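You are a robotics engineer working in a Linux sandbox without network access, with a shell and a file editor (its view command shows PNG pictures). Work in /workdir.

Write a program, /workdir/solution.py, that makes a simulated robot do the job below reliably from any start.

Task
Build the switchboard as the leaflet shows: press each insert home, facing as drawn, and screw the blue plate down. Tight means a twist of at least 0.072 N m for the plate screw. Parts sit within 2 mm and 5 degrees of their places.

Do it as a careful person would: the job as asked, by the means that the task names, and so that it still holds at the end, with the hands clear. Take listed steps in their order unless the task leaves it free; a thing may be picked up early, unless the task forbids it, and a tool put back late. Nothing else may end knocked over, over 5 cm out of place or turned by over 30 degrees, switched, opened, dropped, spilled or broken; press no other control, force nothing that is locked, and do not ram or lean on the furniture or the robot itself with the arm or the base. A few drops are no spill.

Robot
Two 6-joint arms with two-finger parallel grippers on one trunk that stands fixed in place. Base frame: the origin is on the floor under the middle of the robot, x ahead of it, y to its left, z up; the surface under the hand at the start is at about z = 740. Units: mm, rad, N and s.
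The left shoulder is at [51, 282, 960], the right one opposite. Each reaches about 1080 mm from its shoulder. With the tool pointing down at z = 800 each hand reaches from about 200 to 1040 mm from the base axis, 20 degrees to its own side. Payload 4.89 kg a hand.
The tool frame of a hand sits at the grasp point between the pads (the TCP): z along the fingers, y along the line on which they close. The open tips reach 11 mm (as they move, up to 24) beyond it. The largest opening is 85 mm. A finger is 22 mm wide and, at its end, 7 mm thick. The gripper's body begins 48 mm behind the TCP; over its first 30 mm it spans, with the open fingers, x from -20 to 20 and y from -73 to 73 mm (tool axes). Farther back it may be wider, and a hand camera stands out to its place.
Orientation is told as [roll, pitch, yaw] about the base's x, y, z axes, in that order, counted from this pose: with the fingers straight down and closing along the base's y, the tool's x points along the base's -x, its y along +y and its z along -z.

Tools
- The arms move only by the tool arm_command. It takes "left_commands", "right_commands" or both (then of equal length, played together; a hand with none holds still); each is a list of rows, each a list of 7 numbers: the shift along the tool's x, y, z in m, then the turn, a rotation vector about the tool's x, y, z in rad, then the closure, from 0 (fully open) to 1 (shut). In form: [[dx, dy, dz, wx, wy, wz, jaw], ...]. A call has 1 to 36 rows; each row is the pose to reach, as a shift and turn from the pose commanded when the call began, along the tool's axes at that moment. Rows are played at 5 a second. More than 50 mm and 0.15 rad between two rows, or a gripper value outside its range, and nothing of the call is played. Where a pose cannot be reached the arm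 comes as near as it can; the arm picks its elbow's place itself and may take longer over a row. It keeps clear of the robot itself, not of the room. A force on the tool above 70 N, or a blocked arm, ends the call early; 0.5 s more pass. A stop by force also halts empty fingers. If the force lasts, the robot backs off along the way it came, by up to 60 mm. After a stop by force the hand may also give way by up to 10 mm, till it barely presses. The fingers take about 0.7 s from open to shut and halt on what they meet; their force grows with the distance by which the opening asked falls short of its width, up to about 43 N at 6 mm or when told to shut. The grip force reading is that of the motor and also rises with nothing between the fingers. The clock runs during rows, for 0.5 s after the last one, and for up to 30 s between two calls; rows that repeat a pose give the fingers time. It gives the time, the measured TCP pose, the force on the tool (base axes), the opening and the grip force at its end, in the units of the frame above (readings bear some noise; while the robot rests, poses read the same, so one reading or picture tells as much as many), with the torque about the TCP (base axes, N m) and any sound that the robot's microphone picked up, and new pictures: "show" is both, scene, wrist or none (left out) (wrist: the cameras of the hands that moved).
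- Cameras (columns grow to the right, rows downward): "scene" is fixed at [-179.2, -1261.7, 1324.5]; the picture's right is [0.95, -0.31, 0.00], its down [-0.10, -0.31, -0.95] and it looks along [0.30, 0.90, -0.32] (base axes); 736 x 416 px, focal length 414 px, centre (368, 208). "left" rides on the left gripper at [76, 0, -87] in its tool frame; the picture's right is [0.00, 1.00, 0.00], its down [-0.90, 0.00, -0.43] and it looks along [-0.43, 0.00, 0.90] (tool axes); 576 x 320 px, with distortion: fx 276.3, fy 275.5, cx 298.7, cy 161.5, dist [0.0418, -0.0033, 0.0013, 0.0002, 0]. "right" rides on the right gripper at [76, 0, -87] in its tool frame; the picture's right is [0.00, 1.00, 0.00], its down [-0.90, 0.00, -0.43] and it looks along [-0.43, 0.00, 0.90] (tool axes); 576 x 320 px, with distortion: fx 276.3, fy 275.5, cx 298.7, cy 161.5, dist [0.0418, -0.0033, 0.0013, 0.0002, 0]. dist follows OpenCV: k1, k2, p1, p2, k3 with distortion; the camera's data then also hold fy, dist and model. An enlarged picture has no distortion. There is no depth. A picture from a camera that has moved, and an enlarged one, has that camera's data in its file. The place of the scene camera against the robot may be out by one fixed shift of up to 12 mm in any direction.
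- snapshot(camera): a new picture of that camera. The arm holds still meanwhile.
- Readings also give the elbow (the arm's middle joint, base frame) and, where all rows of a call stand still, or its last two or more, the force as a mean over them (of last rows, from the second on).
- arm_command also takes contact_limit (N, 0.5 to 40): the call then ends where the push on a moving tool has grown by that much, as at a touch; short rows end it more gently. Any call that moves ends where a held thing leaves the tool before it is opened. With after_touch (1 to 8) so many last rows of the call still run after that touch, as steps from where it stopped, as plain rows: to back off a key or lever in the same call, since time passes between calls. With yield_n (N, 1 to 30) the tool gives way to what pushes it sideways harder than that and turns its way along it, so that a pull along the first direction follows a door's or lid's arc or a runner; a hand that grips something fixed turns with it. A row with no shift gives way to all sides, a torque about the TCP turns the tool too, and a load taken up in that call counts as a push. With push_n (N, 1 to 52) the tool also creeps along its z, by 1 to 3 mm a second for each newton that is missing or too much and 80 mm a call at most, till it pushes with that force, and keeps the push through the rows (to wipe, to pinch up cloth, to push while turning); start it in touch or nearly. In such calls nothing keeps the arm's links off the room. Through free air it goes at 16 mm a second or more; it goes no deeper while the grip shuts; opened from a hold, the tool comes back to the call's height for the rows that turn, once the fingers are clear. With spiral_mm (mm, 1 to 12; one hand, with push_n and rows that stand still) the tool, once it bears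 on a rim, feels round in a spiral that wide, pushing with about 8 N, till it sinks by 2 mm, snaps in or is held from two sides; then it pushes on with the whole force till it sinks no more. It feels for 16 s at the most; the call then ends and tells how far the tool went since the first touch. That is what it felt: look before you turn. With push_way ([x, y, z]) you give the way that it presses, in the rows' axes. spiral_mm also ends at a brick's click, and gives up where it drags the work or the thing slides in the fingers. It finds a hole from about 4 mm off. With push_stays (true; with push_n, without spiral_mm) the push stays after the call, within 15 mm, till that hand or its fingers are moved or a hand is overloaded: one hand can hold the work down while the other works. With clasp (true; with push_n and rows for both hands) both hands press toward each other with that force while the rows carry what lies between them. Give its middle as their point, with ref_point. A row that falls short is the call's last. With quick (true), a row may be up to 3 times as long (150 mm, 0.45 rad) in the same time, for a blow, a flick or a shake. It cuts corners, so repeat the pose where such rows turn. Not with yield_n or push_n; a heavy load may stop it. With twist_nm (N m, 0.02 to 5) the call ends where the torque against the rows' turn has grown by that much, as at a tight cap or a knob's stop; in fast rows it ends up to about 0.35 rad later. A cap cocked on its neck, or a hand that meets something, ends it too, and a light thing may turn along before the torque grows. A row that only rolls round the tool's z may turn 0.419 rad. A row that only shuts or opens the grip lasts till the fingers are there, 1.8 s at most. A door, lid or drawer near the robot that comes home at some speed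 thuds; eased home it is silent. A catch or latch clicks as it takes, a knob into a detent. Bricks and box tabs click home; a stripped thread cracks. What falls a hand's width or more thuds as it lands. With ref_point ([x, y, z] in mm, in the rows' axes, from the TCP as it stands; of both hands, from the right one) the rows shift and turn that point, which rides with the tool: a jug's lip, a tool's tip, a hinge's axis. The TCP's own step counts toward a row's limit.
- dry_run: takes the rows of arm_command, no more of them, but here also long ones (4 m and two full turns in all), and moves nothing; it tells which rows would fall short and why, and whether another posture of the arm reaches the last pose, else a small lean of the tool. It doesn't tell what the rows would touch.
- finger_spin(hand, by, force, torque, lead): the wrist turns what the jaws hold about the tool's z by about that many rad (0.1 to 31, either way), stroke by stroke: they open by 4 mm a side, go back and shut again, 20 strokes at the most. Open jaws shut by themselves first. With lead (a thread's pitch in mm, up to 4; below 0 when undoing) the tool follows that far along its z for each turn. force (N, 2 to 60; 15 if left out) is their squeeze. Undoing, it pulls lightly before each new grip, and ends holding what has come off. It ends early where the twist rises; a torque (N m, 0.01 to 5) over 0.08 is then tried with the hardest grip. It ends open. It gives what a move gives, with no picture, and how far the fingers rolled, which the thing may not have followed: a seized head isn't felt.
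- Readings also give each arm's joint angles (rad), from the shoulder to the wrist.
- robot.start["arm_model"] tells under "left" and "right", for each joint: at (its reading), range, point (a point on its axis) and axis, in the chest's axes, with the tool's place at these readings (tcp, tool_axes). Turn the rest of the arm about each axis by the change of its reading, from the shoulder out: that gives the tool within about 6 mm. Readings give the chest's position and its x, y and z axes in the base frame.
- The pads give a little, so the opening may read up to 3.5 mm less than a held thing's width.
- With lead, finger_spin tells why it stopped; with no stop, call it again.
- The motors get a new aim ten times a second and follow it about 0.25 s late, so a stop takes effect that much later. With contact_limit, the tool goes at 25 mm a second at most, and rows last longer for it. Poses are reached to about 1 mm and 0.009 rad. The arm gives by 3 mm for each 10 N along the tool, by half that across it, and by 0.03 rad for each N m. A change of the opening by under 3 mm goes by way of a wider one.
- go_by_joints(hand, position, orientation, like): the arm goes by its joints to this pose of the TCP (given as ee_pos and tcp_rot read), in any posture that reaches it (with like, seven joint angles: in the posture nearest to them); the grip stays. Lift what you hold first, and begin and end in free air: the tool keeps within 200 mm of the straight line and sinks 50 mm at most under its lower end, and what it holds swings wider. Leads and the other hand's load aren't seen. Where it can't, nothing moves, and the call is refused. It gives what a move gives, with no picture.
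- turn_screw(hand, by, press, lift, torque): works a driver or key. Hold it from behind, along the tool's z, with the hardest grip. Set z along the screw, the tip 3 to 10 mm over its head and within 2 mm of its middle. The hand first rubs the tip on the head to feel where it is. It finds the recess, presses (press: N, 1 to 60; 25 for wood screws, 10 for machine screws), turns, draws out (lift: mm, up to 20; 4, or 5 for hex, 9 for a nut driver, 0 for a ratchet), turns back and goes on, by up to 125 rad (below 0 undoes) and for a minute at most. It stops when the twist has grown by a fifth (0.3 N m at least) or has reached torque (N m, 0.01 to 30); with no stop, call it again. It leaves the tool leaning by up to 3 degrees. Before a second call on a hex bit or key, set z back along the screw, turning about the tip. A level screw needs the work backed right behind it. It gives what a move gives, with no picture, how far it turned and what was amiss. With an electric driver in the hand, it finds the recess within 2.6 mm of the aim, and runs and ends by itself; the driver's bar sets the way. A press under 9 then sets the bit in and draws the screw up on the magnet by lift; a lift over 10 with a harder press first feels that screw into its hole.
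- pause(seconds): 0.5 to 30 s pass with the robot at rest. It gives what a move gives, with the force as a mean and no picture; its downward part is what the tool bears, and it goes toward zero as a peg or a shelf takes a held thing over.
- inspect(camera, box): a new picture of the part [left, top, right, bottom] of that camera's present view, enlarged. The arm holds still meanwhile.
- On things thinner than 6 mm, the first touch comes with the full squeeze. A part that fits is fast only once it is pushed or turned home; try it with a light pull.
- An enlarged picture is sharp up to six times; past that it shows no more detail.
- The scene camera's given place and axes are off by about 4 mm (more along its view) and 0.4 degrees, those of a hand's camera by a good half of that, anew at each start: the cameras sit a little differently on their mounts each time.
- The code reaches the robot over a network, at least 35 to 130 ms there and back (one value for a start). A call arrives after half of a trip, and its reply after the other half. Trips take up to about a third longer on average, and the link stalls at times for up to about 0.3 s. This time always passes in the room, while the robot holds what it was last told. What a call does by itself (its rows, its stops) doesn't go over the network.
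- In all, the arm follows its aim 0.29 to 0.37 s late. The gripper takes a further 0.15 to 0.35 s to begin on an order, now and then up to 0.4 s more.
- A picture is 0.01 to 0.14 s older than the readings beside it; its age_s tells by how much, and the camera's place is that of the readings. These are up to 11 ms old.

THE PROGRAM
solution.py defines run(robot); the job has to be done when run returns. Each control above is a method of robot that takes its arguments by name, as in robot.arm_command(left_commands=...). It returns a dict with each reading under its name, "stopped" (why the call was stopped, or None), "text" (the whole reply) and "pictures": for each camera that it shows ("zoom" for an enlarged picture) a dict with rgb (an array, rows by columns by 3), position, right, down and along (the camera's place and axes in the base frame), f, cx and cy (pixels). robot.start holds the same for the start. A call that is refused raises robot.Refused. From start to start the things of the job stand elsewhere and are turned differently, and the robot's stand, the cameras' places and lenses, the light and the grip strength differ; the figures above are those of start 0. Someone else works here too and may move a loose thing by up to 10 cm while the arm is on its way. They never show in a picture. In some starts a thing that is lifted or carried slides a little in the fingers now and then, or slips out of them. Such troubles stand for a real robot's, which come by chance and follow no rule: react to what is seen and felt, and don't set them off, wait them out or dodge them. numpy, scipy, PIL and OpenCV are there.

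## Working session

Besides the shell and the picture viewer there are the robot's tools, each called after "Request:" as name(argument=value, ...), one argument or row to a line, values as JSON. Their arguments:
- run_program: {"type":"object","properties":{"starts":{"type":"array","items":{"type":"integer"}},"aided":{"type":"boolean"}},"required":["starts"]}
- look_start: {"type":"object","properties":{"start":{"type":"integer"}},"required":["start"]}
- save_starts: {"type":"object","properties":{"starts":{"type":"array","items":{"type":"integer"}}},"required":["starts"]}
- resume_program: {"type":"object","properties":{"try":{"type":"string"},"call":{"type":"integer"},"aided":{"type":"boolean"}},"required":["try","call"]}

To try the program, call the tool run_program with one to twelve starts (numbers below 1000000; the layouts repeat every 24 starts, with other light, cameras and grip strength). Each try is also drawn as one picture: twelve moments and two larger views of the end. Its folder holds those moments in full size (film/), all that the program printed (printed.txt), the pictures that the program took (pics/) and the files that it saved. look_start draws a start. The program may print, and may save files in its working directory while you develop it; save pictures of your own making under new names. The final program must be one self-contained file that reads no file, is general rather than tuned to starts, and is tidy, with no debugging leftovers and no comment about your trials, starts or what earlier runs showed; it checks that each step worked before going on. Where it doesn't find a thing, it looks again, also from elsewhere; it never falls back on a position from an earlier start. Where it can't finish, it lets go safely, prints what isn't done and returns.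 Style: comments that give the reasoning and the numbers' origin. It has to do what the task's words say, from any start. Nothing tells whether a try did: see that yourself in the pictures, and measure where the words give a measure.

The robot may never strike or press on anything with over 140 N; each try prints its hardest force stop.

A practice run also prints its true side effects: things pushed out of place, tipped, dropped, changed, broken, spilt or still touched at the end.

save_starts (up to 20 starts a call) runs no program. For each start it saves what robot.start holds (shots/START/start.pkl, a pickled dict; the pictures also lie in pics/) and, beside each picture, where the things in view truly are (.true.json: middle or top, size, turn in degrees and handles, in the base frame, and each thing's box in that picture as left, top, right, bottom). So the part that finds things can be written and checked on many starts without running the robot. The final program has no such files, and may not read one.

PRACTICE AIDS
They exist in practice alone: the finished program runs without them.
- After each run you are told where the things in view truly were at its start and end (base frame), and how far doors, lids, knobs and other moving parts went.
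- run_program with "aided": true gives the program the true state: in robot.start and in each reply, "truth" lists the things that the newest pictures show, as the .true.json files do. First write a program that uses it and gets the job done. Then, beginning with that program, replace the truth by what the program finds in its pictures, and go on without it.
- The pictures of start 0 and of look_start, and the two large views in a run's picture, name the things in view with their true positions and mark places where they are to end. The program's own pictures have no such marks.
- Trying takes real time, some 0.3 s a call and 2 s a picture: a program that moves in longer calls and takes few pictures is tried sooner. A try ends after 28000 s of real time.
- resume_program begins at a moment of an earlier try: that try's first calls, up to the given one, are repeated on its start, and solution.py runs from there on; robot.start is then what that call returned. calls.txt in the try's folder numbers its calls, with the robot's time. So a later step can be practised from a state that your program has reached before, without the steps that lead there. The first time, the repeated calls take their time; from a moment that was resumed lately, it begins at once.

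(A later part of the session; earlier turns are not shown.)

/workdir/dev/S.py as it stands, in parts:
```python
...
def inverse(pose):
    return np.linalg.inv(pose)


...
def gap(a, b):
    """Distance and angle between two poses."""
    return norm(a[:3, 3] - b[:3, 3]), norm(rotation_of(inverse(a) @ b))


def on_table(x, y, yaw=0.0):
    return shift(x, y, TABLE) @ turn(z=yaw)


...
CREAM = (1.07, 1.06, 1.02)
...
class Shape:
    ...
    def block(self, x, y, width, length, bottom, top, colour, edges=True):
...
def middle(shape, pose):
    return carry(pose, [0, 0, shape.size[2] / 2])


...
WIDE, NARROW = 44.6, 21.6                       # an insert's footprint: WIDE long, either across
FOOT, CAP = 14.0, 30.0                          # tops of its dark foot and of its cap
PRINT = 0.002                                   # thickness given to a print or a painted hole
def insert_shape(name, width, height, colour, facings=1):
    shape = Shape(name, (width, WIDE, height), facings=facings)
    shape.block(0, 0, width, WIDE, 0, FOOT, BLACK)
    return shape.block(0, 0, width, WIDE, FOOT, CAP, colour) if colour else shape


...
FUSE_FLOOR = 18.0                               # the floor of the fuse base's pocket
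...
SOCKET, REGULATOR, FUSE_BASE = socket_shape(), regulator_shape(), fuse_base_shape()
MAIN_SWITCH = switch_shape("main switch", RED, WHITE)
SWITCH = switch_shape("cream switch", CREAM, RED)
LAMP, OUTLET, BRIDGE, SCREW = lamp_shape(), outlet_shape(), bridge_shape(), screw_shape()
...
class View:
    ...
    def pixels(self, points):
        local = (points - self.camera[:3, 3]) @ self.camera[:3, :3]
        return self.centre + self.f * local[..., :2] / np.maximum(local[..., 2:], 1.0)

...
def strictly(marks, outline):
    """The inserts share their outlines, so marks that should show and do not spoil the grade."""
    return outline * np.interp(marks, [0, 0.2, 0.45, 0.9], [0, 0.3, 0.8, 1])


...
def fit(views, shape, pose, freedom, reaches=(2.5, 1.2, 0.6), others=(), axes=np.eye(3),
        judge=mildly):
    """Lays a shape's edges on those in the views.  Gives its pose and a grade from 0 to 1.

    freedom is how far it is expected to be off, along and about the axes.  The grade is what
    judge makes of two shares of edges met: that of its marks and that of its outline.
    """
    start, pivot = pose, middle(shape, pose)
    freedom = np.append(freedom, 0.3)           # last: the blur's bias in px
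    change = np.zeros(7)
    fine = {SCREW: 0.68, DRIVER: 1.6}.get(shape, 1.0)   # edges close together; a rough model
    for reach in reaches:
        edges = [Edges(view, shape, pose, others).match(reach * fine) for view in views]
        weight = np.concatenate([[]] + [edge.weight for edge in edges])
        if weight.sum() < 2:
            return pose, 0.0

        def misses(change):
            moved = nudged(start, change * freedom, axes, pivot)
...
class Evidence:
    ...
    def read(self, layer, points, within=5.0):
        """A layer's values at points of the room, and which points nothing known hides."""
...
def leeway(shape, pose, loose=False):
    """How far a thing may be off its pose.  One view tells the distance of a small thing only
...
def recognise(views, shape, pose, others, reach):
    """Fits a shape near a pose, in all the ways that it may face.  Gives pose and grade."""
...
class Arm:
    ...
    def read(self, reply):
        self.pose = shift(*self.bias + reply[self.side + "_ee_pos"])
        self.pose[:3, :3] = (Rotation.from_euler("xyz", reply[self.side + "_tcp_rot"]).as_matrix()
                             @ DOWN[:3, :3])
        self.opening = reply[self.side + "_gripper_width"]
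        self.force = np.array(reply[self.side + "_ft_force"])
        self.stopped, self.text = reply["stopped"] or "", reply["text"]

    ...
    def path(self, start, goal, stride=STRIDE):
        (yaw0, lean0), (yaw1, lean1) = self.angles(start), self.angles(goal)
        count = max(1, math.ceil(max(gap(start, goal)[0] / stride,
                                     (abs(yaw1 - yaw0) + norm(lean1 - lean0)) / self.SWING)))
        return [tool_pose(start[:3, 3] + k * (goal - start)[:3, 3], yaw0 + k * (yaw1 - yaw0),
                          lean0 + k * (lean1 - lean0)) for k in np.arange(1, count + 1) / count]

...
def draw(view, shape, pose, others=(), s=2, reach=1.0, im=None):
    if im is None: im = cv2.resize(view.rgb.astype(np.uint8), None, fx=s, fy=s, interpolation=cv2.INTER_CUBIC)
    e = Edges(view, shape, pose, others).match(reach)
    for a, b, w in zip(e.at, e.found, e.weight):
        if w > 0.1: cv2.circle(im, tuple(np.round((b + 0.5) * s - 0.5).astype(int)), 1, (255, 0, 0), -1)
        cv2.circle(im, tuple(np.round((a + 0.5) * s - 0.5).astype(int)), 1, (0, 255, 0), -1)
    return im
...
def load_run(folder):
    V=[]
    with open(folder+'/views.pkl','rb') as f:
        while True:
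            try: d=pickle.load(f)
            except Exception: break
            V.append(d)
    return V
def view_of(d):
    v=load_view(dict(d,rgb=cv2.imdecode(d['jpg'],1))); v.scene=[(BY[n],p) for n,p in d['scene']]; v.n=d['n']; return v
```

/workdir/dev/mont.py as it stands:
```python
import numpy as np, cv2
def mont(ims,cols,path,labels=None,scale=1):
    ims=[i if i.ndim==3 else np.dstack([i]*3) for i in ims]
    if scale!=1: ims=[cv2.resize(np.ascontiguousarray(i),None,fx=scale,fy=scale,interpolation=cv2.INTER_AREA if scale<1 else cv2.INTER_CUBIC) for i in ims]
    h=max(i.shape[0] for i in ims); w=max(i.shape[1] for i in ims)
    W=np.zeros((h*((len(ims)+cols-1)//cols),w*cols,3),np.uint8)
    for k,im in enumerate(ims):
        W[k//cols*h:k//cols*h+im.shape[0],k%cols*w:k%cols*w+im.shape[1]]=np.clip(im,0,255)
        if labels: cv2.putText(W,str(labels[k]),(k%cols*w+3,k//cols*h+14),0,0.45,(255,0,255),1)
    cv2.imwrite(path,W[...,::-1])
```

```bash
cd /workdir && cat dev/v1.py && grep -n "fuse base" runs/041_start480526/out.txt | head -60
```

```text
import sys; sys.path.insert(0,'dev')
from S import *
from mont import mont
# usage: v1.py folder out cols scale n...
V=load_run(sys.argv[1]); ns=[int(a) for a in sys.argv[5:]]
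ims=[cv2.imdecode(V[n]['jpg'],1) for n in ns]
print([i.shape for i in ims])
mont(ims,int(sys.argv[3]),sys.argv[2],['v%d'%n for n in ns],float(sys.argv[4]))
22:   97    rec [v6 v7 v8 v9 v10 v11] fuse base (1017.2 207.6 740.0 y66.9 t0.0) d [ 1.6 -0.4  0. ] 3.1 g0.95
291:  622 > install fuse base [(-87.0 -34.0 14.0 y-0.0 t0.0)]
292:  622  > use fuse base  
293:  622   < plan fuse base [Plan(0.13 right None w45  seat(-87.0 -34.0 14.0 y180.0 t0.0)) Plan(0.13 right None w45  seat(-87.0 -34.0 14.0 y-0.0 t0.0)) Plan(0.11 left None w45  seat(-87.0 -34.0 14.0 y-0.0 t0.0)) Plan(0.11 left None w45  seat(-87.0 -34.0 14.0 y180.0 t0.0)) Plan(0.33 right None w45  seat(-87.0 -34.0 14.0 y-0.0 t0.0)) Plan(0.33 right None w45  seat(-87.0 -34.0 14.0 y180.0 t0.0))] -> Plan(4.74 left fuse base(1017.2 207.6 740.0 y66.9 t0.0) w22 [1009.7 210.8 777.6 y-23 l0.35] spot(740.0 120.0 740.0 y90.0 t0.0)) 
294:  622   > pick Plan(4.74 left fuse base(1017.2 207.6 740.0 y66.9 t0.0) w22 [1009.7 210.8 777.6 y-23 l0.35] spot(740.0 120.0 740.0 y90.0 t0.0))
295:  636      rec [v88] fuse base (1016.4 209.2 740.0 y66.8 t0.0) d [-0.8  1.6  0. ] 0.1 g0.37
296:  644       rec [v89 v90] fuse base (1017.0 208.8 740.0 y66.0 t0.0) d [-0.2  1.2 -0. ] 0.9 g0.17
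297:  644    < measure fuse base(1017.0 208.8 740.0 y66.0 t0.0) -> 0.17 
299:The fuse base: it is not where it was seen; trying again.
301:  646   > seek fuse base(1017.0 208.8 740.0 y66.0 t0.0)
304:  660       rec [v91 v92 v93] fuse base (1016.7 208.5 740.0 y66.4 t0.0) d [ 1.1 -0.8 -0. ] 3.6 g0.93
305:  660       rec [v91 v92 v93] fuse base (1000.5 139.7 740.0 y143.9 t0.0) d [1.6 4.7 0. ] 16.1 g0.02
306:  660       rec [v91 v92 v93] fuse base (1023.9 212.5 750.8 y-17.3 t90.0) d [2.2 4.3 0. ] 7.3 g0.18
307:  660       rec [v91 v92 v93] fuse base (1016.4 206.1 750.8 y-112.2 t90.0) d [0.6 5.2 0. ] 2.2 g0.28
308:  660       rec [v91 v92 v93] fuse base (1041.5 96.8 762.3 y-59.9 t90.0) d [-3.8 -2.9 -0. ] 20.1 g0.12
309:  660       rec [v91 v92 v93] fuse base (1015.0 205.4 762.3 y82.6 t90.0) d [ 1.2 -2.1 -0. ] 2.6 g0.15
310:  660       rec [v91 v92 v93] fuse base (1015.7 207.2 770.0 y128.8 t180.0) d [1.9 1.7 0. ] 8.8 g0.17
311:  660       rec [v91 v92 v93] fuse base (874.9 72.5 770.0 y162.0 t180.0) d [-5.1  4.4  0. ] 8.0 g0.19
312:  660       rec [v91 v92 v93] fuse base (1017.0 208.3 739.7 y66.4 t0.9) d [-0.7  0.1  0. ] 2.2 g0.93
313:  660       rec [v91 v92 v93] fuse base (1017.0 208.3 739.7 y-113.6 t0.9) d [-0.7 -0.1 -0.4] 2.7 g0.93
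314:  660       rec [v91 v92 v93] fuse base (1026.5 205.0 745.4 y-112.3 t29.5) d [-3.6  1.2  1.8] 11.7 g0.31
315:  660       rec [v91 v92 v93] fuse base (1015.1 216.0 746.7 y-118.9 t22.4) d [ 1.1  0.8 -0. ] 12.2 g0.26
316:  660       rec [v91 v92 v93] fuse base (1018.6 205.7 721.9 y-113.6 t28.3) d [-2.5 -1.3  1.4] 2.8 g0.45
317:  660    < guesses [v91 v92 v93] fuse base [1017.   208.8  740. ] -> [(1016.7 208.5 740.0 y66.4 t0.0) (1017.0 208.3 739.7 y66.4 t0.9) (1017.0 208.3 739.7 y-113.6 t0.9)] 
318:  676       rec [v94 v95] fuse base (1016.6 208.8 740.0 y66.5 t0.0) d [-0.1  0.3 -0. ] 0.1 g0.52
319:  676    < measure fuse base(1016.6 208.8 740.0 y66.5 t0.0) -> 0.52 
320:  676   < plan fuse base [Plan(0.11 left None w45  seat(-87.0 -34.0 14.0 y-0.0 t0.0)) Plan(0.11 left None w45  seat(-87.0 -34.0 14.0 y180.0 t0.0)) Plan(0.13 right None w45  seat(-87.0 -34.0 14.0 y180.0 t0.0)) Plan(0.13 right None w45  seat(-87.0 -34.0 14.0 y-0.0 t0.0)) Plan(0.31 left None w45  seat(-87.0 -34.0 14.0 y180.0 t0.0)) Plan(0.31 left None w45  seat(-87.0 -34.0 14.0 y-0.0 t0.0))] -> Plan(4.17 left fuse base(1016.6 208.8 740.0 y66.5 t0.0) w22 [1009.1 212.0 777.6 y-24 l0.35] spot(860.0 200.0 740.0 y-90.0 t0.0)) 
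321:  676   > pick Plan(4.17 left fuse base(1016.6 208.8 740.0 y66.5 t0.0) w22 [1009.1 212.0 777.6 y-24 l0.35] spot(860.0 200.0 740.0 y-90.0 t0.0))
322:  680      rec [v96] fuse base (1016.4 209.2 740.0 y-113.1 t0.0) d [-0.3  0.4  0. ] 0.4 g0.44
323:  688       rec [v97 v98] fuse base (1016.8 208.4 740.0 y-114.7 t0.0) d [ 0.1 -0.3 -0. ] 1.2 g0.26
324:  688    < measure fuse base(1016.8 208.4 740.0 y-114.7 t0.0) -> 0.26 
326:The fuse base: it is not where it was seen; trying again.
328:  690   > seek fuse base(1016.8 208.4 740.0 y-114.7 t0.0)
331:  706       rec [v99 v100 v101] fuse base (1016.9 208.4 740.0 y66.6 t0.0) d [ 1.4 -0.6 -0. ] 3.4 g0.92
332:  706       rec [v99 v100 v101] fuse base (1003.2 137.5 740.0 y143.3 t0.0) d [2.7 2.9 0. ] 16.7 g0.02
333:  706       rec [v99 v100 v101] fuse base (1024.4 211.9 750.8 y-23.2 t90.0) d [2.3 4.5 0. ] 3.2 g0.22
334:  706       rec [v99 v100 v101] fuse base (1014.1 210.4 750.8 y-85.5 t90.0) d [-0.2  3.3 -0. ] 5.5 g0.14
335:  706       rec [v99 v100 v101] fuse base (1038.8 99.0 762.3 y-75.7 t90.0) d [-4.2  3.4 -0. ] 14.3 g0.08
336:  706       rec [v99 v100 v101] fuse base (987.6 68.7 762.3 y134.8 t90.0) d [-2.3  2.2 -0. ] 14.8 g0.10
337:  706       rec [v99 v100 v101] fuse base (1011.6 208.2 770.0 y106.6 t180.0) d [ 1.8  2.9 -0. ] 3.4 g0.22
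338:  706       rec [v99 v100 v101] fuse base (996.9 136.9 770.0 y64.0 t180.0) d [-0.   2.2 -0. ] 6.0 g0.16
339:  706       rec [v99 v100 v101] fuse base (1017.5 208.2 739.0 y66.6 t1.0) d [-1.1  0.   1.3] 5.8 g0.94
340:  706       rec [v99 v100 v101] fuse base (1017.5 208.2 739.0 y-113.4 t1.0) d [-1.   0.4  0.7] 5.8 g0.94
341:  706       rec [v99 v100 v101] fuse base (1027.7 203.5 745.2 y-112.8 t33.6) d [-2.4  1.1 -0.1] 10.2 g0.44
342:  706       rec [v99 v100 v101] fuse base (1026.4 204.6 741.4 y73.0 t26.8) d [-3.2  1.5 -2.4] 17.9 g0.53
343:  706       rec [v99 v100 v101] fuse base (1010.6 205.2 751.9 y65.7 t18.4) d [-3.8  2.1 -1.3] 8.9 g0.50
344:  706    < guesses [v99 v100 v101] fuse base [1016.8  208.4  740. ] -> [(1016.9 208.4 740.0 y66.6 t0.0) (1017.5 208.2 739.0 y-113.4 t1.0) (1017.5 208.2 739.0 y66.6 t1.0) (1010.6 205.2 751.9 y65.7 t18.4)] 
345:  720       rec [v102 v103] fuse base (1016.9 208.7 740.0 y65.8 t0.0) d [ 0.1  0.3 -0. ] 0.8 g0.52
346:  720    < measure fuse base(1016.9 208.7 740.0 y65.8 t0.0) -> 0.52 
347:  740       rec [v104 v105 v106 v107] fuse base (1010.7 204.3 752.9 y64.9 t21.2) d [ 0.2 -0.3  0.7] 3.1 g0.30
348:  740    < measure fuse base(1010.7 204.3 752.9 y64.9 t21.2) -> 0.30 
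349:  740   < plan fuse base [Plan(0.11 left None w45  seat(-87.0 -34.0 14.0 y-0.0 t0.0)) Plan(0.11 left None w45  seat(-87.0 -34.0 14.0 y180.0 t0.0)) Plan(0.13 right None w45  seat(-87.0 -34.0 14.0 y180.0 t0.0)) Plan(0.13 right None w45  seat(-87.0 -34.0 14.0 y-0.0 t0.0)) Plan(0.31 left None w45  seat(-87.0 -34.0 14.0 y180.0 t0.0)) Plan(0.31 left None w45  seat(-87.0 -34.0 14.0 y-0.0 t0.0))] -> Plan(4.17 left fuse base(1016.9 208.7 740.0 y65.8 t0.0) w22 [1009.4 212.1 777.6 y-24 l0.35] spot(860.0 200.0 740.0 y-90.0 t0.0)) 
350:  740   > pick Plan(4.17 left fuse base(1016.9 208.7 740.0 y65.8 t0.0) w22 [1009.4 212.1 777.6 y-24 l0.35] spot(860.0 200.0 740.0 y-90.0 t0.0))
351:  747      rec [v108] fuse base (1016.7 209.1 740.0 y-113.5 t0.0) d [-0.3  0.4  0. ] 0.6 g0.52
353:  752      fit [v109] fuse base (1016.0 209.8 740.0 y-112.1 t0.0) d [-0.7  0.6  0. ] 1.5 g0.57
356:  755      fit [v110] fuse base (1015.6 208.4 740.0 y-112.9 t0.2) d [ 0.  -0.7  0. ] 0.4 g0.61
359:  759       fit [v111] fuse base (860.7 201.6 794.6 y-89.9 t0.2) d [ 0.   0.  -0.3] 0.0 g0.25
360:  759       fit [v111] fuse base (860.7 201.6 790.3 y-89.9 t0.2) d [ 0.   0.  -0.6] 0.0 g0.30
361:  759       fit [v111] fuse base (862.2 202.3 796.6 y-89.9 t5.4) d [-0.   0.7  1.7] 5.5 g0.74
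362:  759       fit [v111] fuse base (862.0 202.2 792.8 y-89.9 t4.8) d [-0.   0.7  1.8] 4.9 g0.43
```

```bash
cd /workdir && for d in runs/040_* runs/041_*; do echo $d $(grep -E "rec \[v[0-9]+\] fuse base" $d/out.txt | awk '{print $3, $NF}' | tr '\n' ' '); done; nproc; free -g | head -2
```

```text
runs/040_start145 v g0.83
runs/040_start146 v g0.69
runs/040_start152 v g0.81
runs/040_start153 v g0.93
runs/040_start156 v g0.85 v g0.91
runs/040_start157 v g0.93
runs/040_start162 v g0.79
runs/040_start163 v g0.93
runs/040_start165 v g0.89
runs/040_start167 v g0.91
runs/041_start120236 v g0.85
runs/041_start185212 v g0.90
runs/041_start218477 v g0.92
runs/041_start288281 v g0.91
runs/041_start28975 v g0.91
runs/041_start480526 v g0.37 v g0.44 v g0.52 v g0.95
runs/041_start69682 v g0.93
runs/041_start7470
runs/041_start799232 v g0.90
runs/041_start98678 v g0.59
2
               total        used        free      shared  buff/cache   available
Mem:               3           0           3           0           0           3
```

```bash
cd /workdir && cat > dev/f1.py <<'E'
import sys; sys.path.insert(0,'dev')
from S import *
from mont import mont
V=load_run('runs/041_start480526')
ims=[]
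for n in (88,89,90,94,96,97):
    v=view_of(V[n]); p=on_table(1016.7,208.8,math.radians(66.4))
    p,g=fit([v],FUSE_BASE,p,leeway(FUSE_BASE,p),judge=lambda m,o:(round(m,2),round(o,2)))
    print(n,g,v.rgb.shape)
    ims.append(draw(v,FUSE_BASE,p,s=1))
mont(ims,3,'v/f1.png',['']*6,1.0)
E
python3 dev/f1.py
```

```text
88 (np.float64(0.2), np.float64(0.86)) (320, 576, 3)
89 (np.float64(0.75), np.float64(0.88)) (320, 576, 3)
90 (np.float64(0.26), np.float64(0.97)) (320, 576, 3)
94 (np.float64(0.77), np.float64(0.82)) (320, 576, 3)
96 (np.float64(0.3), np.float64(0.86)) (320, 576, 3)
97 (np.float64(0.81), np.float64(0.83)) (320, 576, 3)
```

View /workdir/v/f1.png

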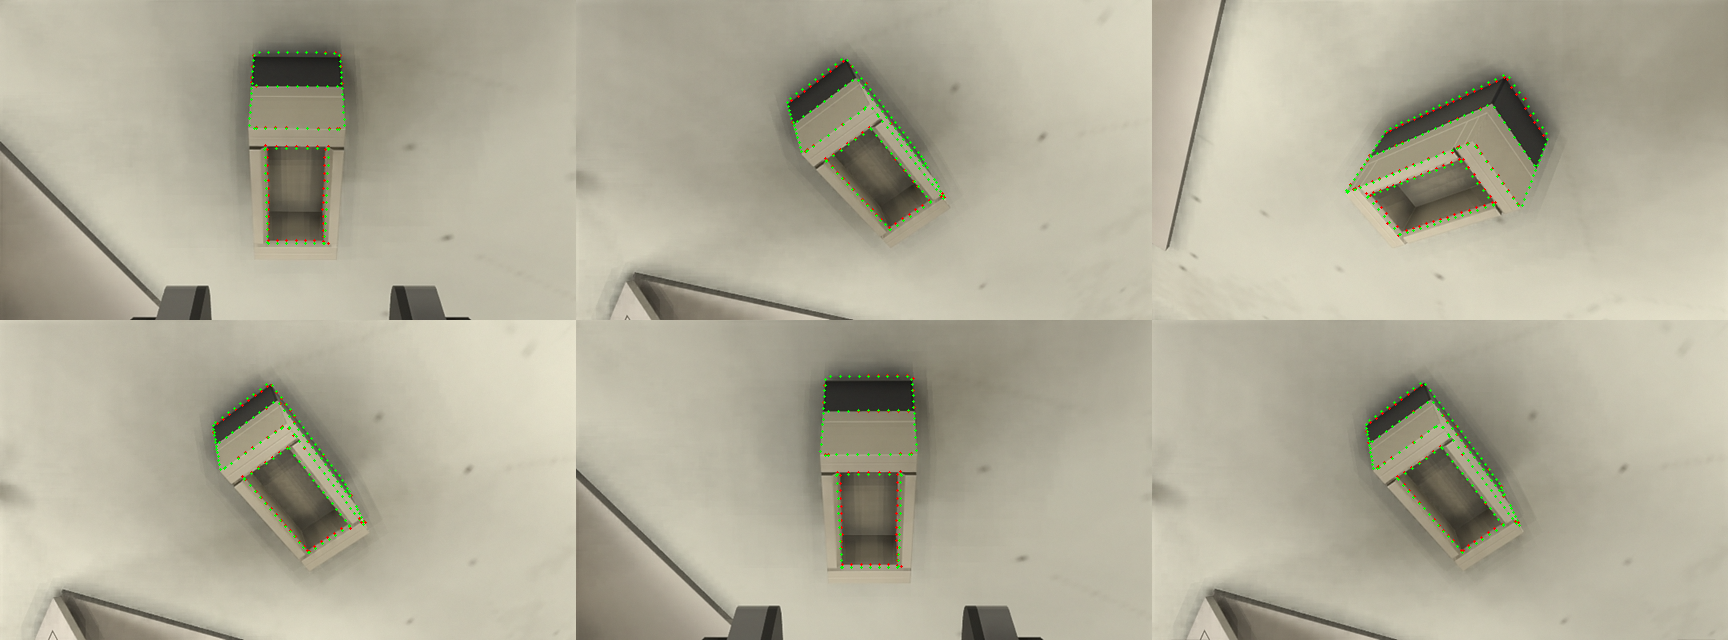

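```bash
cd /workdir && cat > dev/f2.py <<'E'
import sys,re,glob; sys.path.insert(0,'dev')
from S import *
cases=[]
for d in sorted(glob.glob('runs/04[01]_*')+glob.glob('runs/038_*')):
    V=None
    for l in open(d+'/out.txt'):
        m=re.search(r'(rec|fit) \[((?:v\d+ ?){1,2})\] fuse base \((\S+) (\S+) (\S+) y(\S+) t(\S+)\)',l)
        if m and abs(float(m[5])-740)<0.5 and float(m[7])<1:
            V=V or load_run(d)
            for n in m[2].split():
                cases.append((d,m[1],V[int(n[1:])],on_table(float(m[3]),float(m[4]),math.radians(float(m[6])))))
pickle.dump(cases,open('dev/fuse.pkl','wb')); print(len(cases))
E
python3 dev/f2.py; cat > dev/f3.py <<'E'
import sys; sys.path.insert(0,'dev')
from S import *
from mont import mont
C=pickle.load(open('dev/fuse.pkl','rb'))
ims=[]
for d,k,v,p in C:
    if k=='rec':
        v=view_of(v); c=v.pixels(middle(FUSE_BASE,p)).astype(int)
        im=cv2.getRectSubPix(v.rgb.astype(np.uint8),(240,240),(float(c[0]),float(c[1])))
        ims.append(cv2.resize(im,None,fx=2,fy=2,interpolation=cv2.INTER_CUBIC))
print(len(ims))
mont(ims[2:26:3],4,'v/f1.png',['']*8,1.0)
E
python3 dev/f3.py
```

```text
Traceback (most recent call last):
  File "/workdir/dev/f2.py", line 9, in <module>
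    V=V or load_run(d)
           ~~~~~~~~^^^
  File "/workdir/dev/S.py", line 2297, in load_run
    with open(folder+'/views.pkl','rb') as f:
         ~~~~^^^^^^^^^^^^^^^^^^^^^^^^^^
FileNotFoundError: [Errno 2] No such file or directory: 'runs/038_start120/views.pkl'
Traceback (most recent call last):
  File "/workdir/dev/f3.py", line 4, in <module>
    C=pickle.load(open('dev/fuse.pkl','rb'))
                  ~~~~^^^^^^^^^^^^^^^^^^^^^
FileNotFoundError: [Errno 2] No such file or directory: 'dev/fuse.pkl'
```

View /workdir/v/f1.png

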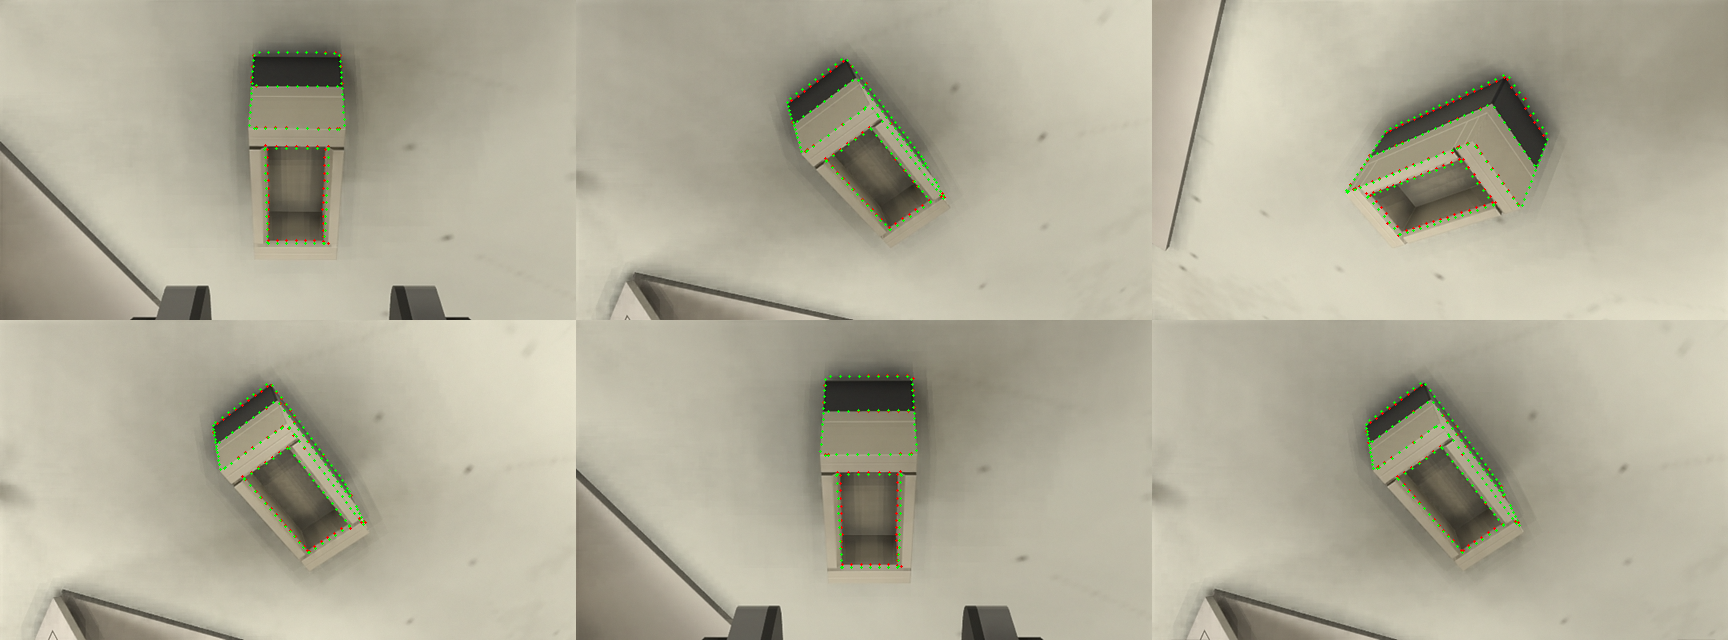

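```bash
cd /workdir && sed -i "s/+glob.glob('runs\/038_\*')//" dev/f2.py && python3 dev/f2.py && python3 dev/f3.py; df -h /workdir | tail -1
```

```text
77
35
/dev/vda        252G  5.9G   76G   8% /
```

View /workdir/v/f1.png

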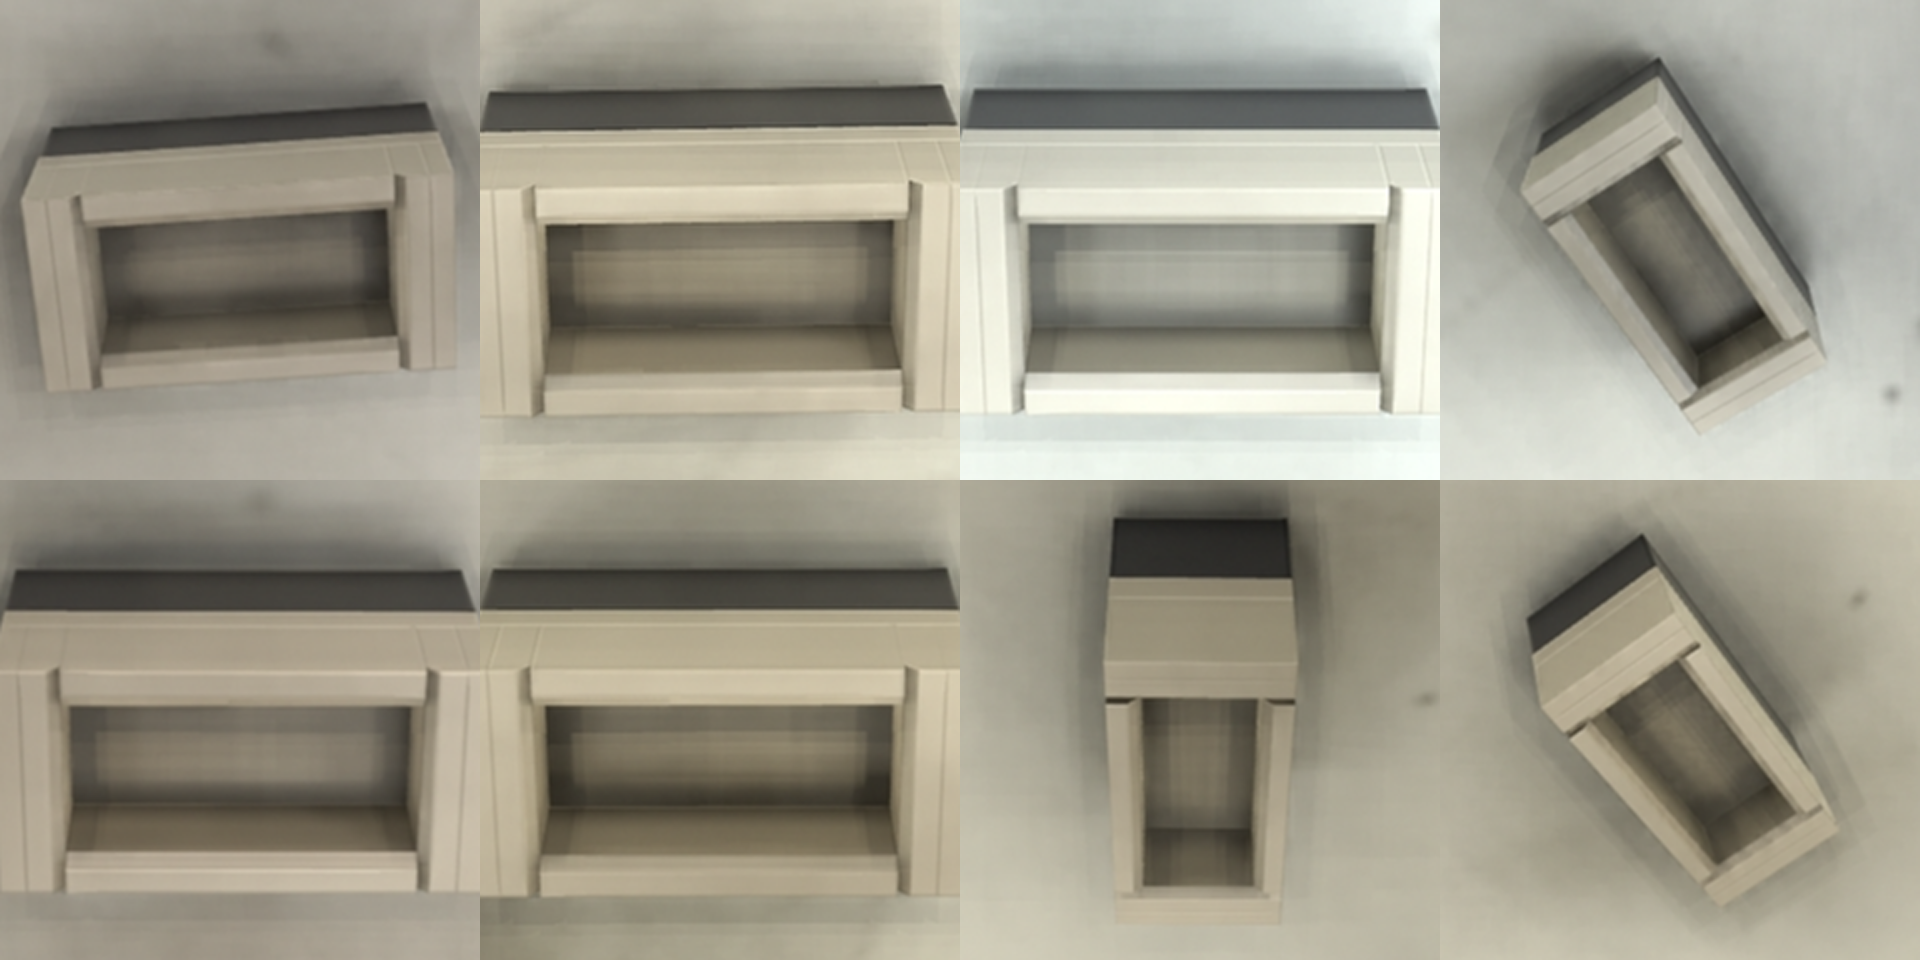

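```bash
cd /workdir && cat > dev/f4.py <<'E'
import sys; sys.path.insert(0,'dev')
from S import *
C=[(d,k,view_of(v),p) for d,k,v,p in pickle.load(open('dev/fuse.pkl','rb'))]
def make(a,b,h,c):
    shape = insert_shape("fuse base", NARROW, CAP, None, 2)
    shape.block(0, 0, NARROW, WIDE, FOOT, FUSE_FLOOR, CREAM)
    shape.block(0, 0, 15, 33, FUSE_FLOOR, FUSE_FLOOR + PRINT, np.multiply(CREAM, 0.64), False)
    for x, y, bottom, top in (a/2, b/2, FUSE_FLOOR, h), (a/2+c, b/2+c, h, CAP):
      if top>bottom:
        for side in -1, 1:
            shape.block(side * (NARROW/2 + x)/2, 0, NARROW/2 - x, WIDE, bottom, top, CREAM)
            shape.block(0, side * (WIDE/2 + y)/2, NARROW, WIDE/2 - y, bottom, top, CREAM)
    return shape
def score(sh,show=False):
    G=np.array([fit([v],sh,p,leeway(sh,p),judge=lambda m,o:(m,o,strictly(m,o)))[1] for d,k,v,p in C if k=='rec'])
    if show: print(G[:,2])
    return G.mean(0),np.sort(G[:,2])[:5]
if __name__=='__main__':
    print(score(FUSE_BASE,True))
    for a,b,h,c in [(14.4,32.4,30,0),(14,32,30,0),(14.6,32.6,28.5,1),(14.6,32.6,28,1.2),(14.4,32.4,28.5,1),(14.4,32.4,28,1.2),(14.4,32.4,27.5,1.2),(14.2,32.2,28.5,1),(14.4,32.4,29,1),(14.4,32.4,28,0.8),(14.4,32.4,28,1.8)]:
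        print(a,b,h,c,*score(make(a,b,h,c)))
E
time python3 dev/f4.py
```

```text
[0.83 0.86 0.85 0.67 0.81 0.93 0.85 0.91 0.92 0.78 0.95 0.95 0.93 0.89 0.91 0.85 0.9  0.92 0.92 0.91 0.33 0.82 0.41 0.78 0.55 0.4  0.8  0.27 0.78 0.5  0.52 0.95 0.93 0.89 0.59]
(array([0.74, 0.89, 0.77]), array([0.27, 0.33, 0.4 , 0.41, 0.5 ]))
14.4 32.4 30 0 [0.72 0.89 0.74] [0.09 0.09 0.13 0.15 0.42]
14 32 30 0 [0.6  0.89 0.74] [0.48 0.54 0.55 0.56 0.58]
14.6 32.6 28.5 1 [0.75 0.9  0.84] [0.7  0.76 0.77 0.77 0.78]
14.6 32.6 28 1.2 [0.63 0.88 0.78] [0.63 0.65 0.69 0.69 0.71]
14.4 32.4 28.5 1 [0.76 0.9  0.85] [0.77 0.77 0.78 0.79 0.8 ]
14.4 32.4 28 1.2 [0.58 0.88 0.75] [0.57 0.63 0.66 0.67 0.69]
14.4 32.4 27.5 1.2 [0.57 0.88 0.75] [0.62 0.68 0.69 0.69 0.69]
14.2 32.2 28.5 1 [0.69 0.9  0.81] [0.64 0.65 0.68 0.71 0.76]
14.4 32.4 29 1 [0.77 0.89 0.84] [0.59 0.66 0.76 0.78 0.79]
14.4 32.4 28 0.8 [0.52 0.89 0.71] [0.52 0.54 0.55 0.55 0.55]
14.4 32.4 28 1.8 [0.52 0.88 0.71] [0.56 0.57 0.59 0.59 0.6 ]
real	0m7.512s
user	0m7.394s
sys	0m0.113s
```

```bash
cd /workdir && cat > dev/f5.py <<'E'
import sys,re,glob; sys.path.insert(0,'dev')
from f4 import *
for a,b,h,c in [(14.4,32.4,28.8,1.2),(14.4,32.4,28.8,1.8),(14.6,32.6,28.8,1.2),(14.4,32.4,28.5,1.5),(14.6,32.6,29,1.2),(14.4,32.4,28.6,1.2)]:
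    print(a,b,h,c,*score(make(a,b,h,c)))
sh=make(14.4,32.4,28.8,1.2)
D=[]
for d,k,v,p in C:
    p0,g0=fit([v],FUSE_BASE,p,leeway(sh,p)); p1,g1=fit([v],sh,p,leeway(sh,p))
    D.append([k=='fit',*(inverse(v.tool)@p1-inverse(v.tool)@p0)[:2,3],math.degrees(gap(p0,p1)[1]),g0,g1])
D=np.array(D)
for k in 0,1: print(k,D[D[:,0]==k].mean(0),D[D[:,0]==k].std(0),D[D[:,0]==k].min(0))
for d in sorted(glob.glob('runs/04[01]_*')):
    for l in open(d+'/out.txt'):
        m=re.search(r'(rec) \[((?:v\d+ ?){3,9})\] fuse base \((\S+) (\S+) (\S+) y(\S+) t(\S+)\).*g(\S+)',l)
        if m:
            V=load_run(d); vs=[view_of(V[int(n[1:])]) for n in m[2].split()]; p=on_table(float(m[3]),float(m[4]),math.radians(float(m[6])))
            print(d,m[8],'%.2f %.2f'%(recognise(vs,FUSE_BASE,p,[],4)[1],recognise(vs,sh,p,[],4)[1]))
        if 'install' in l: break
E
time python3 dev/f5.py
```

```text
14.4 32.4 28.8 1.2 [0.77 0.9  0.84] [0.71 0.77 0.77 0.78 0.8 ]
14.4 32.4 28.8 1.8 [0.75 0.9  0.84] [0.72 0.75 0.77 0.77 0.78]
14.6 32.6 28.8 1.2 [0.76 0.91 0.85] [0.76 0.77 0.78 0.78 0.79]
14.4 32.4 28.5 1.5 [0.76 0.9  0.84] [0.77 0.77 0.78 0.79 0.8 ]
14.6 32.6 29 1.2 [0.77 0.89 0.84] [0.69 0.76 0.77 0.77 0.78]
14.4 32.4 28.6 1.2 [0.76 0.9  0.85] [0.77 0.78 0.79 0.8  0.8 ]
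0 [ 0.   -0.04  0.01  0.03  0.81  0.83] [0.   0.04 0.11 0.06 0.12 0.03] [ 0.   -0.15 -0.23  0.    0.55  0.75]
1 [ 1.   -0.05  0.02  0.05  0.69  0.69] [0.   0.05 0.1  0.16 0.1  0.06] [ 1.   -0.16 -0.37  0.    0.49  0.6 ]
runs/040_start145 0.82 0.81 0.77
runs/040_start146 0.62 0.99 0.95
runs/040_start152 0.92 0.97 0.97
runs/040_start153 0.78 0.92 0.87
runs/040_start156 0.95 0.97 0.91
runs/040_start157 0.91 0.92 0.93
runs/040_start162 0.99 0.00 0.00
runs/040_start163 0.56 0.50 0.51
runs/040_start165 0.95 0.98 0.92
runs/040_start167 0.86 0.93 0.92
runs/041_start120236 0.97 0.00 0.00
runs/041_start185212 0.85 0.97 0.93
runs/041_start218477 0.85 0.91 0.90
runs/041_start288281 0.89 0.00 0.00
runs/041_start28975 0.96 0.91 0.88
runs/041_start480526 0.95 0.99 0.89
runs/041_start69682 0.94 0.00 0.00
runs/041_start7470 0.97 0.98 0.98
runs/041_start799232 0.79 0.97 0.97
runs/041_start98678 0.82 0.00 0.00
real	0m12.258s
user	0m10.146s
sys	0m1.943s
```

```bash
cd /workdir && cat > dev/f6.py <<'E'
import sys,re,glob; sys.path.insert(0,'dev')
from f4 import *
sh=make(14.4,32.4,28.6,1.2)
for d in sorted(glob.glob('runs/04[01]_*')):
    V=load_run(d); out=[]
    L=open(d+'/out.txt').read(); L=L[:L.index('> install')]
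    ns=sorted({int(n) for m in re.finditer(r'rec \[((?:v\d+ ?){3,9})\] (socket|cream switch|pilot lamp|fuse base|screw )',L) for n in re.findall(r'\d+',m[1])})
    vs=[view_of(V[n]) for n in ns if V[n]['f']<300]
    n1=int(re.search(r'\[v(\d+)',open(d+'/out.txt').read()[len(L):])[1])
    for s,p in view_of(V[n1]).scene:
        if s in (FUSE_BASE,LAMP,SWITCH,OUTLET,MAIN_SWITCH):
            out.append('%s %.2f/%.2f'%(s.name[:2],recognise(vs,FUSE_BASE,p,[],4)[1],recognise(vs,sh,p,[],4)[1]))
    print(d[9:],len(vs),*sorted(out))
E
time python3 dev/f6.py
```

```text
start145 6 ch 0.22/0.25 cr 0.08/0.72 cr 0.15/0.16 cr 0.27/0.82 fu 0.81/0.77 ma 0.09/0.08 pi 0.76/0.76
start146 6 ch 0.04/0.03 cr 0.15/0.13 cr 0.27/0.11 cr 0.36/0.42 fu 0.99/0.95 ma 0.09/0.08 pi 0.84/0.55
start152 6 ch 0.02/0.02 cr 0.18/0.15 cr 0.20/0.31 cr 0.34/0.21 fu 0.97/0.97 ma 0.08/0.09 pi 0.00/0.00
start153 6 ch 0.25/0.22 cr 0.12/0.26 cr 0.13/0.12 cr 0.17/0.23 fu 0.92/0.89 ma 0.17/0.11 pi 0.00/0.00
start156 6 ch 0.06/0.22 cr 0.00/0.00 cr 0.10/0.16 cr 0.19/0.17 fu 0.97/0.90 ma 0.12/0.14 pi 0.00/0.00
start157 6 ch 0.40/0.35 cr 0.00/0.00 cr 0.11/0.15 cr 0.12/0.24 fu 0.92/0.94 ma 0.17/0.14 pi 0.83/0.55
start162 6 ch 0.25/0.05 cr 0.09/0.19 cr 0.19/0.18 cr 0.28/0.15 fu 0.00/0.00 ma 0.23/0.17 pi 0.00/0.00
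start163 6 ch 0.19/0.28 cr 0.12/0.17 cr 0.24/0.10 cr 0.35/0.17 fu 0.51/0.50 ma 0.15/0.16 pi 0.83/0.75
start165 6 ch 0.03/0.11 cr 0.00/0.00 cr 0.23/0.24 cr 0.37/0.40 fu 0.98/0.89 ma 0.42/0.24 pi 0.78/0.75
start167 6 ch 0.07/0.22 cr 0.11/0.10 cr 0.19/0.11 cr 0.20/0.30 fu 0.93/0.92 ma 0.08/0.15 pi 0.85/0.84
start120236 6 ch 0.00/0.00 cr 0.00/0.00 cr 0.20/0.18 cr 0.38/0.42 fu 0.00/0.00 ma 0.08/0.33 pi 0.00/0.00
start185212 6 ch 0.13/0.30 cr 0.19/0.10 cr 0.19/0.21 cr 0.19/0.29 fu 0.97/0.93 ma 0.26/0.28 pi 0.00/0.00
start218477 6 ch 0.32/0.37 cr 0.00/0.00 cr 0.00/0.00 cr 0.15/0.17 fu 0.91/0.90 ma 0.08/0.10 pi 0.86/0.11
start288281 6 ch 0.26/0.34 cr 0.00/0.00 cr 0.14/0.18 cr 0.17/0.17 fu 0.00/0.00 ma 0.29/0.28 pi 0.00/0.00
start28975 6 ch 0.00/0.00 cr 0.15/0.28 cr 0.16/0.07 cr 0.20/0.22 fu 0.91/0.88 ma 0.25/0.31 pi 0.46/0.47
start480526 6 ch 0.09/0.08 cr 0.06/0.15 cr 0.15/0.14 cr 0.19/0.29 fu 0.99/0.88 ma 0.08/0.08 pi 0.76/0.75
start69682 6 ch 0.06/0.24 cr 0.12/0.14 cr 0.12/0.24 cr 0.20/0.42 fu 0.00/0.00 ma 0.08/0.06 pi 0.87/0.19
start7470 6 ch 0.15/0.11 cr 0.19/0.22 cr 0.21/0.23 cr 0.32/0.31 fu 0.98/0.96 ma 0.13/0.16 pi 0.80/0.50
start799232 6 ch 0.03/0.06 cr 0.14/0.12 cr 0.14/0.15 cr 0.32/0.32 fu 0.97/0.97 ma 0.08/0.10 pi 0.00/0.00
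start98678 6 ch 0.04/0.37 cr 0.11/0.15 cr 0.19/0.19 cr 0.27/0.54 fu 0.00/0.00 ma 0.08/0.14 pi 0.89/0.26
real	0m12.258s
user	0m18.175s
sys	0m1.071s
```

```bash
cd /workdir && grep -n -E "measure screw\(|closed to" runs/04[01]_*/out.txt | grep -v "t0.0) -> 0.[6-9]" | grep -v -- "-> -\?0.[0-3]" | cut -c1-150 | head -70
```

```text
runs/040_start146/out.txt:64:  254  < measure screw(685.7 256.2 740.0 y-0.0 t0.0) -> 0.58 
runs/040_start152/out.txt:468:  815   ! pick the fingers closed to 0 mm, not 9
runs/040_start152/out.txt:469:The screw: the fingers closed to 0 mm, not 9; trying again.
runs/040_start152/out.txt:505:  856    < measure screw(699.5 -3.8 742.2 y40.0 t81.4) -> 0.81 
runs/040_start152/out.txt:565:  973   ! pick the fingers closed to 0 mm, not 9
runs/040_start152/out.txt:566:The screw: the fingers closed to 0 mm, not 9; trying again.
runs/040_start152/out.txt:588: 1017    < measure screw(689.5 8.8 742.2 y-132.2 t81.4) -> 0.75 
runs/040_start152/out.txt:593: 1052    < measure screw(689.7 8.9 742.2 y46.3 t81.4) -> 0.71 
runs/040_start157/out.txt:50:  191  < measure screw(605.7 -296.0 740.0 y-0.0 t0.0) -> 0.59 
runs/040_start162/out.txt:49:  233  < measure screw(748.3 192.0 740.0 y-0.0 t0.0) -> 0.53 
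runs/040_start162/out.txt:51:  253  < measure screw(680.2 -49.5 740.0 y-0.0 t0.0) -> 0.55 
runs/040_start167/out.txt:46:  160  < measure screw(800.1 47.8 740.0 y-0.0 t0.0) -> 0.55 
runs/041_start288281/out.txt:45:  171  < measure screw(727.6 285.8 740.0 y-0.0 t0.0) -> 0.51 
runs/041_start288281/out.txt:49:  187  < measure screw(622.1 -75.7 760.3 y-0.0 t180.0) -> 0.52 
runs/041_start288281/out.txt:528:  884   ! pick the fingers closed to 9 mm, not 5
runs/041_start288281/out.txt:529:The screw: the fingers closed to 9 mm, not 5; trying again.
runs/041_start28975/out.txt:41:  168  < measure screw(938.4 114.5 740.0 y-0.0 t0.0) -> 0.57 
runs/041_start480526/out.txt:55:  198  < measure screw(614.6 35.7 760.3 y-0.0 t180.0) -> 0.55 
runs/041_start480526/out.txt:704: 1315   ! pick the fingers closed to 9 mm, not 5
runs/041_start480526/out.txt:705:The screw: the fingers closed to 9 mm, not 5; trying again.
runs/041_start7470/out.txt:163:  383   ! pick the fingers closed to 0 mm, not 45
runs/041_start7470/out.txt:164:The regulator: the fingers closed to 0 mm, not 45; trying again.
runs/041_start7470/out.txt:193:  442   ! pick the fingers closed to 0 mm, not 45
runs/041_start7470/out.txt:194:The regulator: the fingers closed to 0 mm, not 45; trying again.
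```

```bash
cd /workdir && cp dev/S.py dev/S_old.py && for f in 1.4 1.6; do sed "s/fine = {SCREW: 0.68, DRIVER: 1.6}/fine = {SCREW: 0.68, DRIVER: 1.6, FUSE_BASE: $f}/" dev/S_old.py > dev/S.py; cat > dev/f7.py <<'E'
import sys,re,glob,copy; sys.path.insert(0,'dev')
from f4 import *
sh=FUSE_BASE; old=copy.copy(sh)
print(score(old)); print(score(sh,True))
D=[]
for d,k,v,p in C:
    p0,g0=fit([v],old,p,leeway(sh,p)); p1,g1=fit([v],sh,p,leeway(sh,p))
    D.append([k=='fit',*(inverse(v.tool)@p1-inverse(v.tool)@p0)[:2,3],math.degrees(gap(p0,p1)[1]),g0,g1])
D=np.array(D)
for k in 0,1: print(k,D[D[:,0]==k].mean(0),D[D[:,0]==k].std(0),D[D[:,0]==k].min(0))
for d in sorted(glob.glob('runs/04[01]_*')):
    V=load_run(d); out=[]
    L=open(d+'/out.txt').read(); L=L[:L.index('> install')]
    ns=sorted({int(n) for m in re.finditer(r'rec \[((?:v\d+ ?){3,9})\] (socket|cream switch|pilot lamp|fuse base|screw )',L) for n in re.findall(r'\d+',m[1])})
    vs=[view_of(V[n]) for n in ns if V[n]['f']<300]
    n1=int(re.search(r'\[v(\d+)',open(d+'/out.txt').read()[len(L):])[1])
    for s,p in view_of(V[n1]).scene:
        if s in (FUSE_BASE,LAMP,SWITCH):
            out.append('%s %.2f/%.2f'%(s.name[:2],recognise(vs,old,p,[],4)[1],recognise(vs,sh,p,[],4)[1]))
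    if len(sys.argv)>1: print(d[9:],*sorted(out))
E
python3 dev/f7.py $([ $f = 1.6 ] && echo x); done
```

```text
(array([0.74, 0.89, 0.77]), array([0.27, 0.33, 0.4 , 0.41, 0.5 ]))
[0.97 0.86 0.85 0.95 0.95 0.93 0.98 0.91 0.92 0.82 0.95 0.95 0.92 0.89 0.91 0.73 0.9  0.92 0.92 0.91 0.75 0.92 0.84 0.93 0.89 0.75 0.94 0.68 0.93 0.87 0.78 0.96 0.93 0.96 0.83]
(array([0.84, 0.92, 0.89]), array([0.68, 0.73, 0.75, 0.75, 0.78]))
0 [ 0.   -0.05 -0.    0.02  0.81  0.88] [0.   0.06 0.02 0.03 0.12 0.07] [ 0.   -0.19 -0.05  0.    0.55  0.69]
1 [ 1.   -0.08  0.03  0.01  0.69  0.79] [0.   0.04 0.06 0.01 0.1  0.09] [ 1.   -0.17 -0.05  0.    0.49  0.59]
(array([0.74, 0.89, 0.77]), array([0.27, 0.33, 0.4 , 0.41, 0.5 ]))
[0.97 0.86 0.85 0.95 0.95 0.94 0.86 0.91 0.92 0.82 0.95 0.95 0.92 0.9  0.9  0.96 0.92 0.92 0.92 0.91 0.65 0.92 0.89 0.94 0.9  0.67 0.94 0.87 0.94 0.91 0.68 0.96 0.93 0.96 0.84]
(array([0.87, 0.91, 0.89]), array([0.65, 0.67, 0.68, 0.82, 0.84]))
0 [ 0.   -0.07 -0.    0.03  0.81  0.89] [0.   0.06 0.03 0.04 0.12 0.05] [ 0.   -0.22 -0.06  0.    0.55  0.75]
1 [ 1.   -0.13  0.05  0.02  0.69  0.79] [0.   0.06 0.09 0.02 0.1  0.07] [ 1.   -0.23 -0.08  0.    0.49  0.61]
start145 cr 0.08/0.08 cr 0.15/0.15 cr 0.27/0.27 fu 0.81/0.81 pi 0.76/0.76
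start146 cr 0.15/0.15 cr 0.27/0.27 cr 0.36/0.36 fu 0.99/0.99 pi 0.84/0.84
start152 cr 0.18/0.18 cr 0.20/0.20 cr 0.34/0.37 fu 0.97/0.97 pi 0.00/0.00
start153 cr 0.12/0.12 cr 0.13/0.14 cr 0.17/0.17 fu 0.92/0.92 pi 0.00/0.00
start156 cr 0.00/0.00 cr 0.10/0.10 cr 0.19/0.19 fu 0.97/0.97 pi 0.00/0.00
start157 cr 0.00/0.00 cr 0.11/0.11 cr 0.12/0.12 fu 0.92/0.92 pi 0.83/0.83
start162 cr 0.09/0.09 cr 0.19/0.19 cr 0.28/0.28 fu 0.00/0.00 pi 0.00/0.00
start163 cr 0.12/0.12 cr 0.24/0.24 cr 0.35/0.29 fu 0.51/0.51 pi 0.83/0.83
start165 cr 0.00/0.00 cr 0.23/0.23 cr 0.37/0.37 fu 0.98/0.98 pi 0.78/0.78
start167 cr 0.11/0.11 cr 0.19/0.19 cr 0.20/0.20 fu 0.93/0.93 pi 0.85/0.85
start120236 cr 0.00/0.00 cr 0.20/0.20 cr 0.38/0.38 fu 0.00/0.00 pi 0.00/0.00
start185212 cr 0.19/0.19 cr 0.19/0.19 cr 0.19/0.19 fu 0.97/0.97 pi 0.00/0.00
start218477 cr 0.00/0.00 cr 0.00/0.00 cr 0.15/0.16 fu 0.91/0.91 pi 0.86/0.86
start288281 cr 0.00/0.00 cr 0.14/0.17 cr 0.17/0.17 fu 0.00/0.00 pi 0.00/0.00
start28975 cr 0.15/0.15 cr 0.16/0.16 cr 0.20/0.20 fu 0.91/0.91 pi 0.46/0.46
start480526 cr 0.06/0.06 cr 0.15/0.15 cr 0.19/0.19 fu 0.99/0.99 pi 0.76/0.76
start69682 cr 0.12/0.12 cr 0.12/0.12 cr 0.20/0.20 fu 0.00/0.00 pi 0.87/0.87
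start7470 cr 0.19/0.19 cr 0.21/0.21 cr 0.32/0.32 fu 0.98/0.98 pi 0.80/0.80
start799232 cr 0.14/0.14 cr 0.14/0.14 cr 0.32/0.32 fu 0.97/0.97 pi 0.00/0.00
start98678 cr 0.11/0.11 cr 0.19/0.19 cr 0.27/0.27 fu 0.00/0.00 pi 0.89/0.89
```

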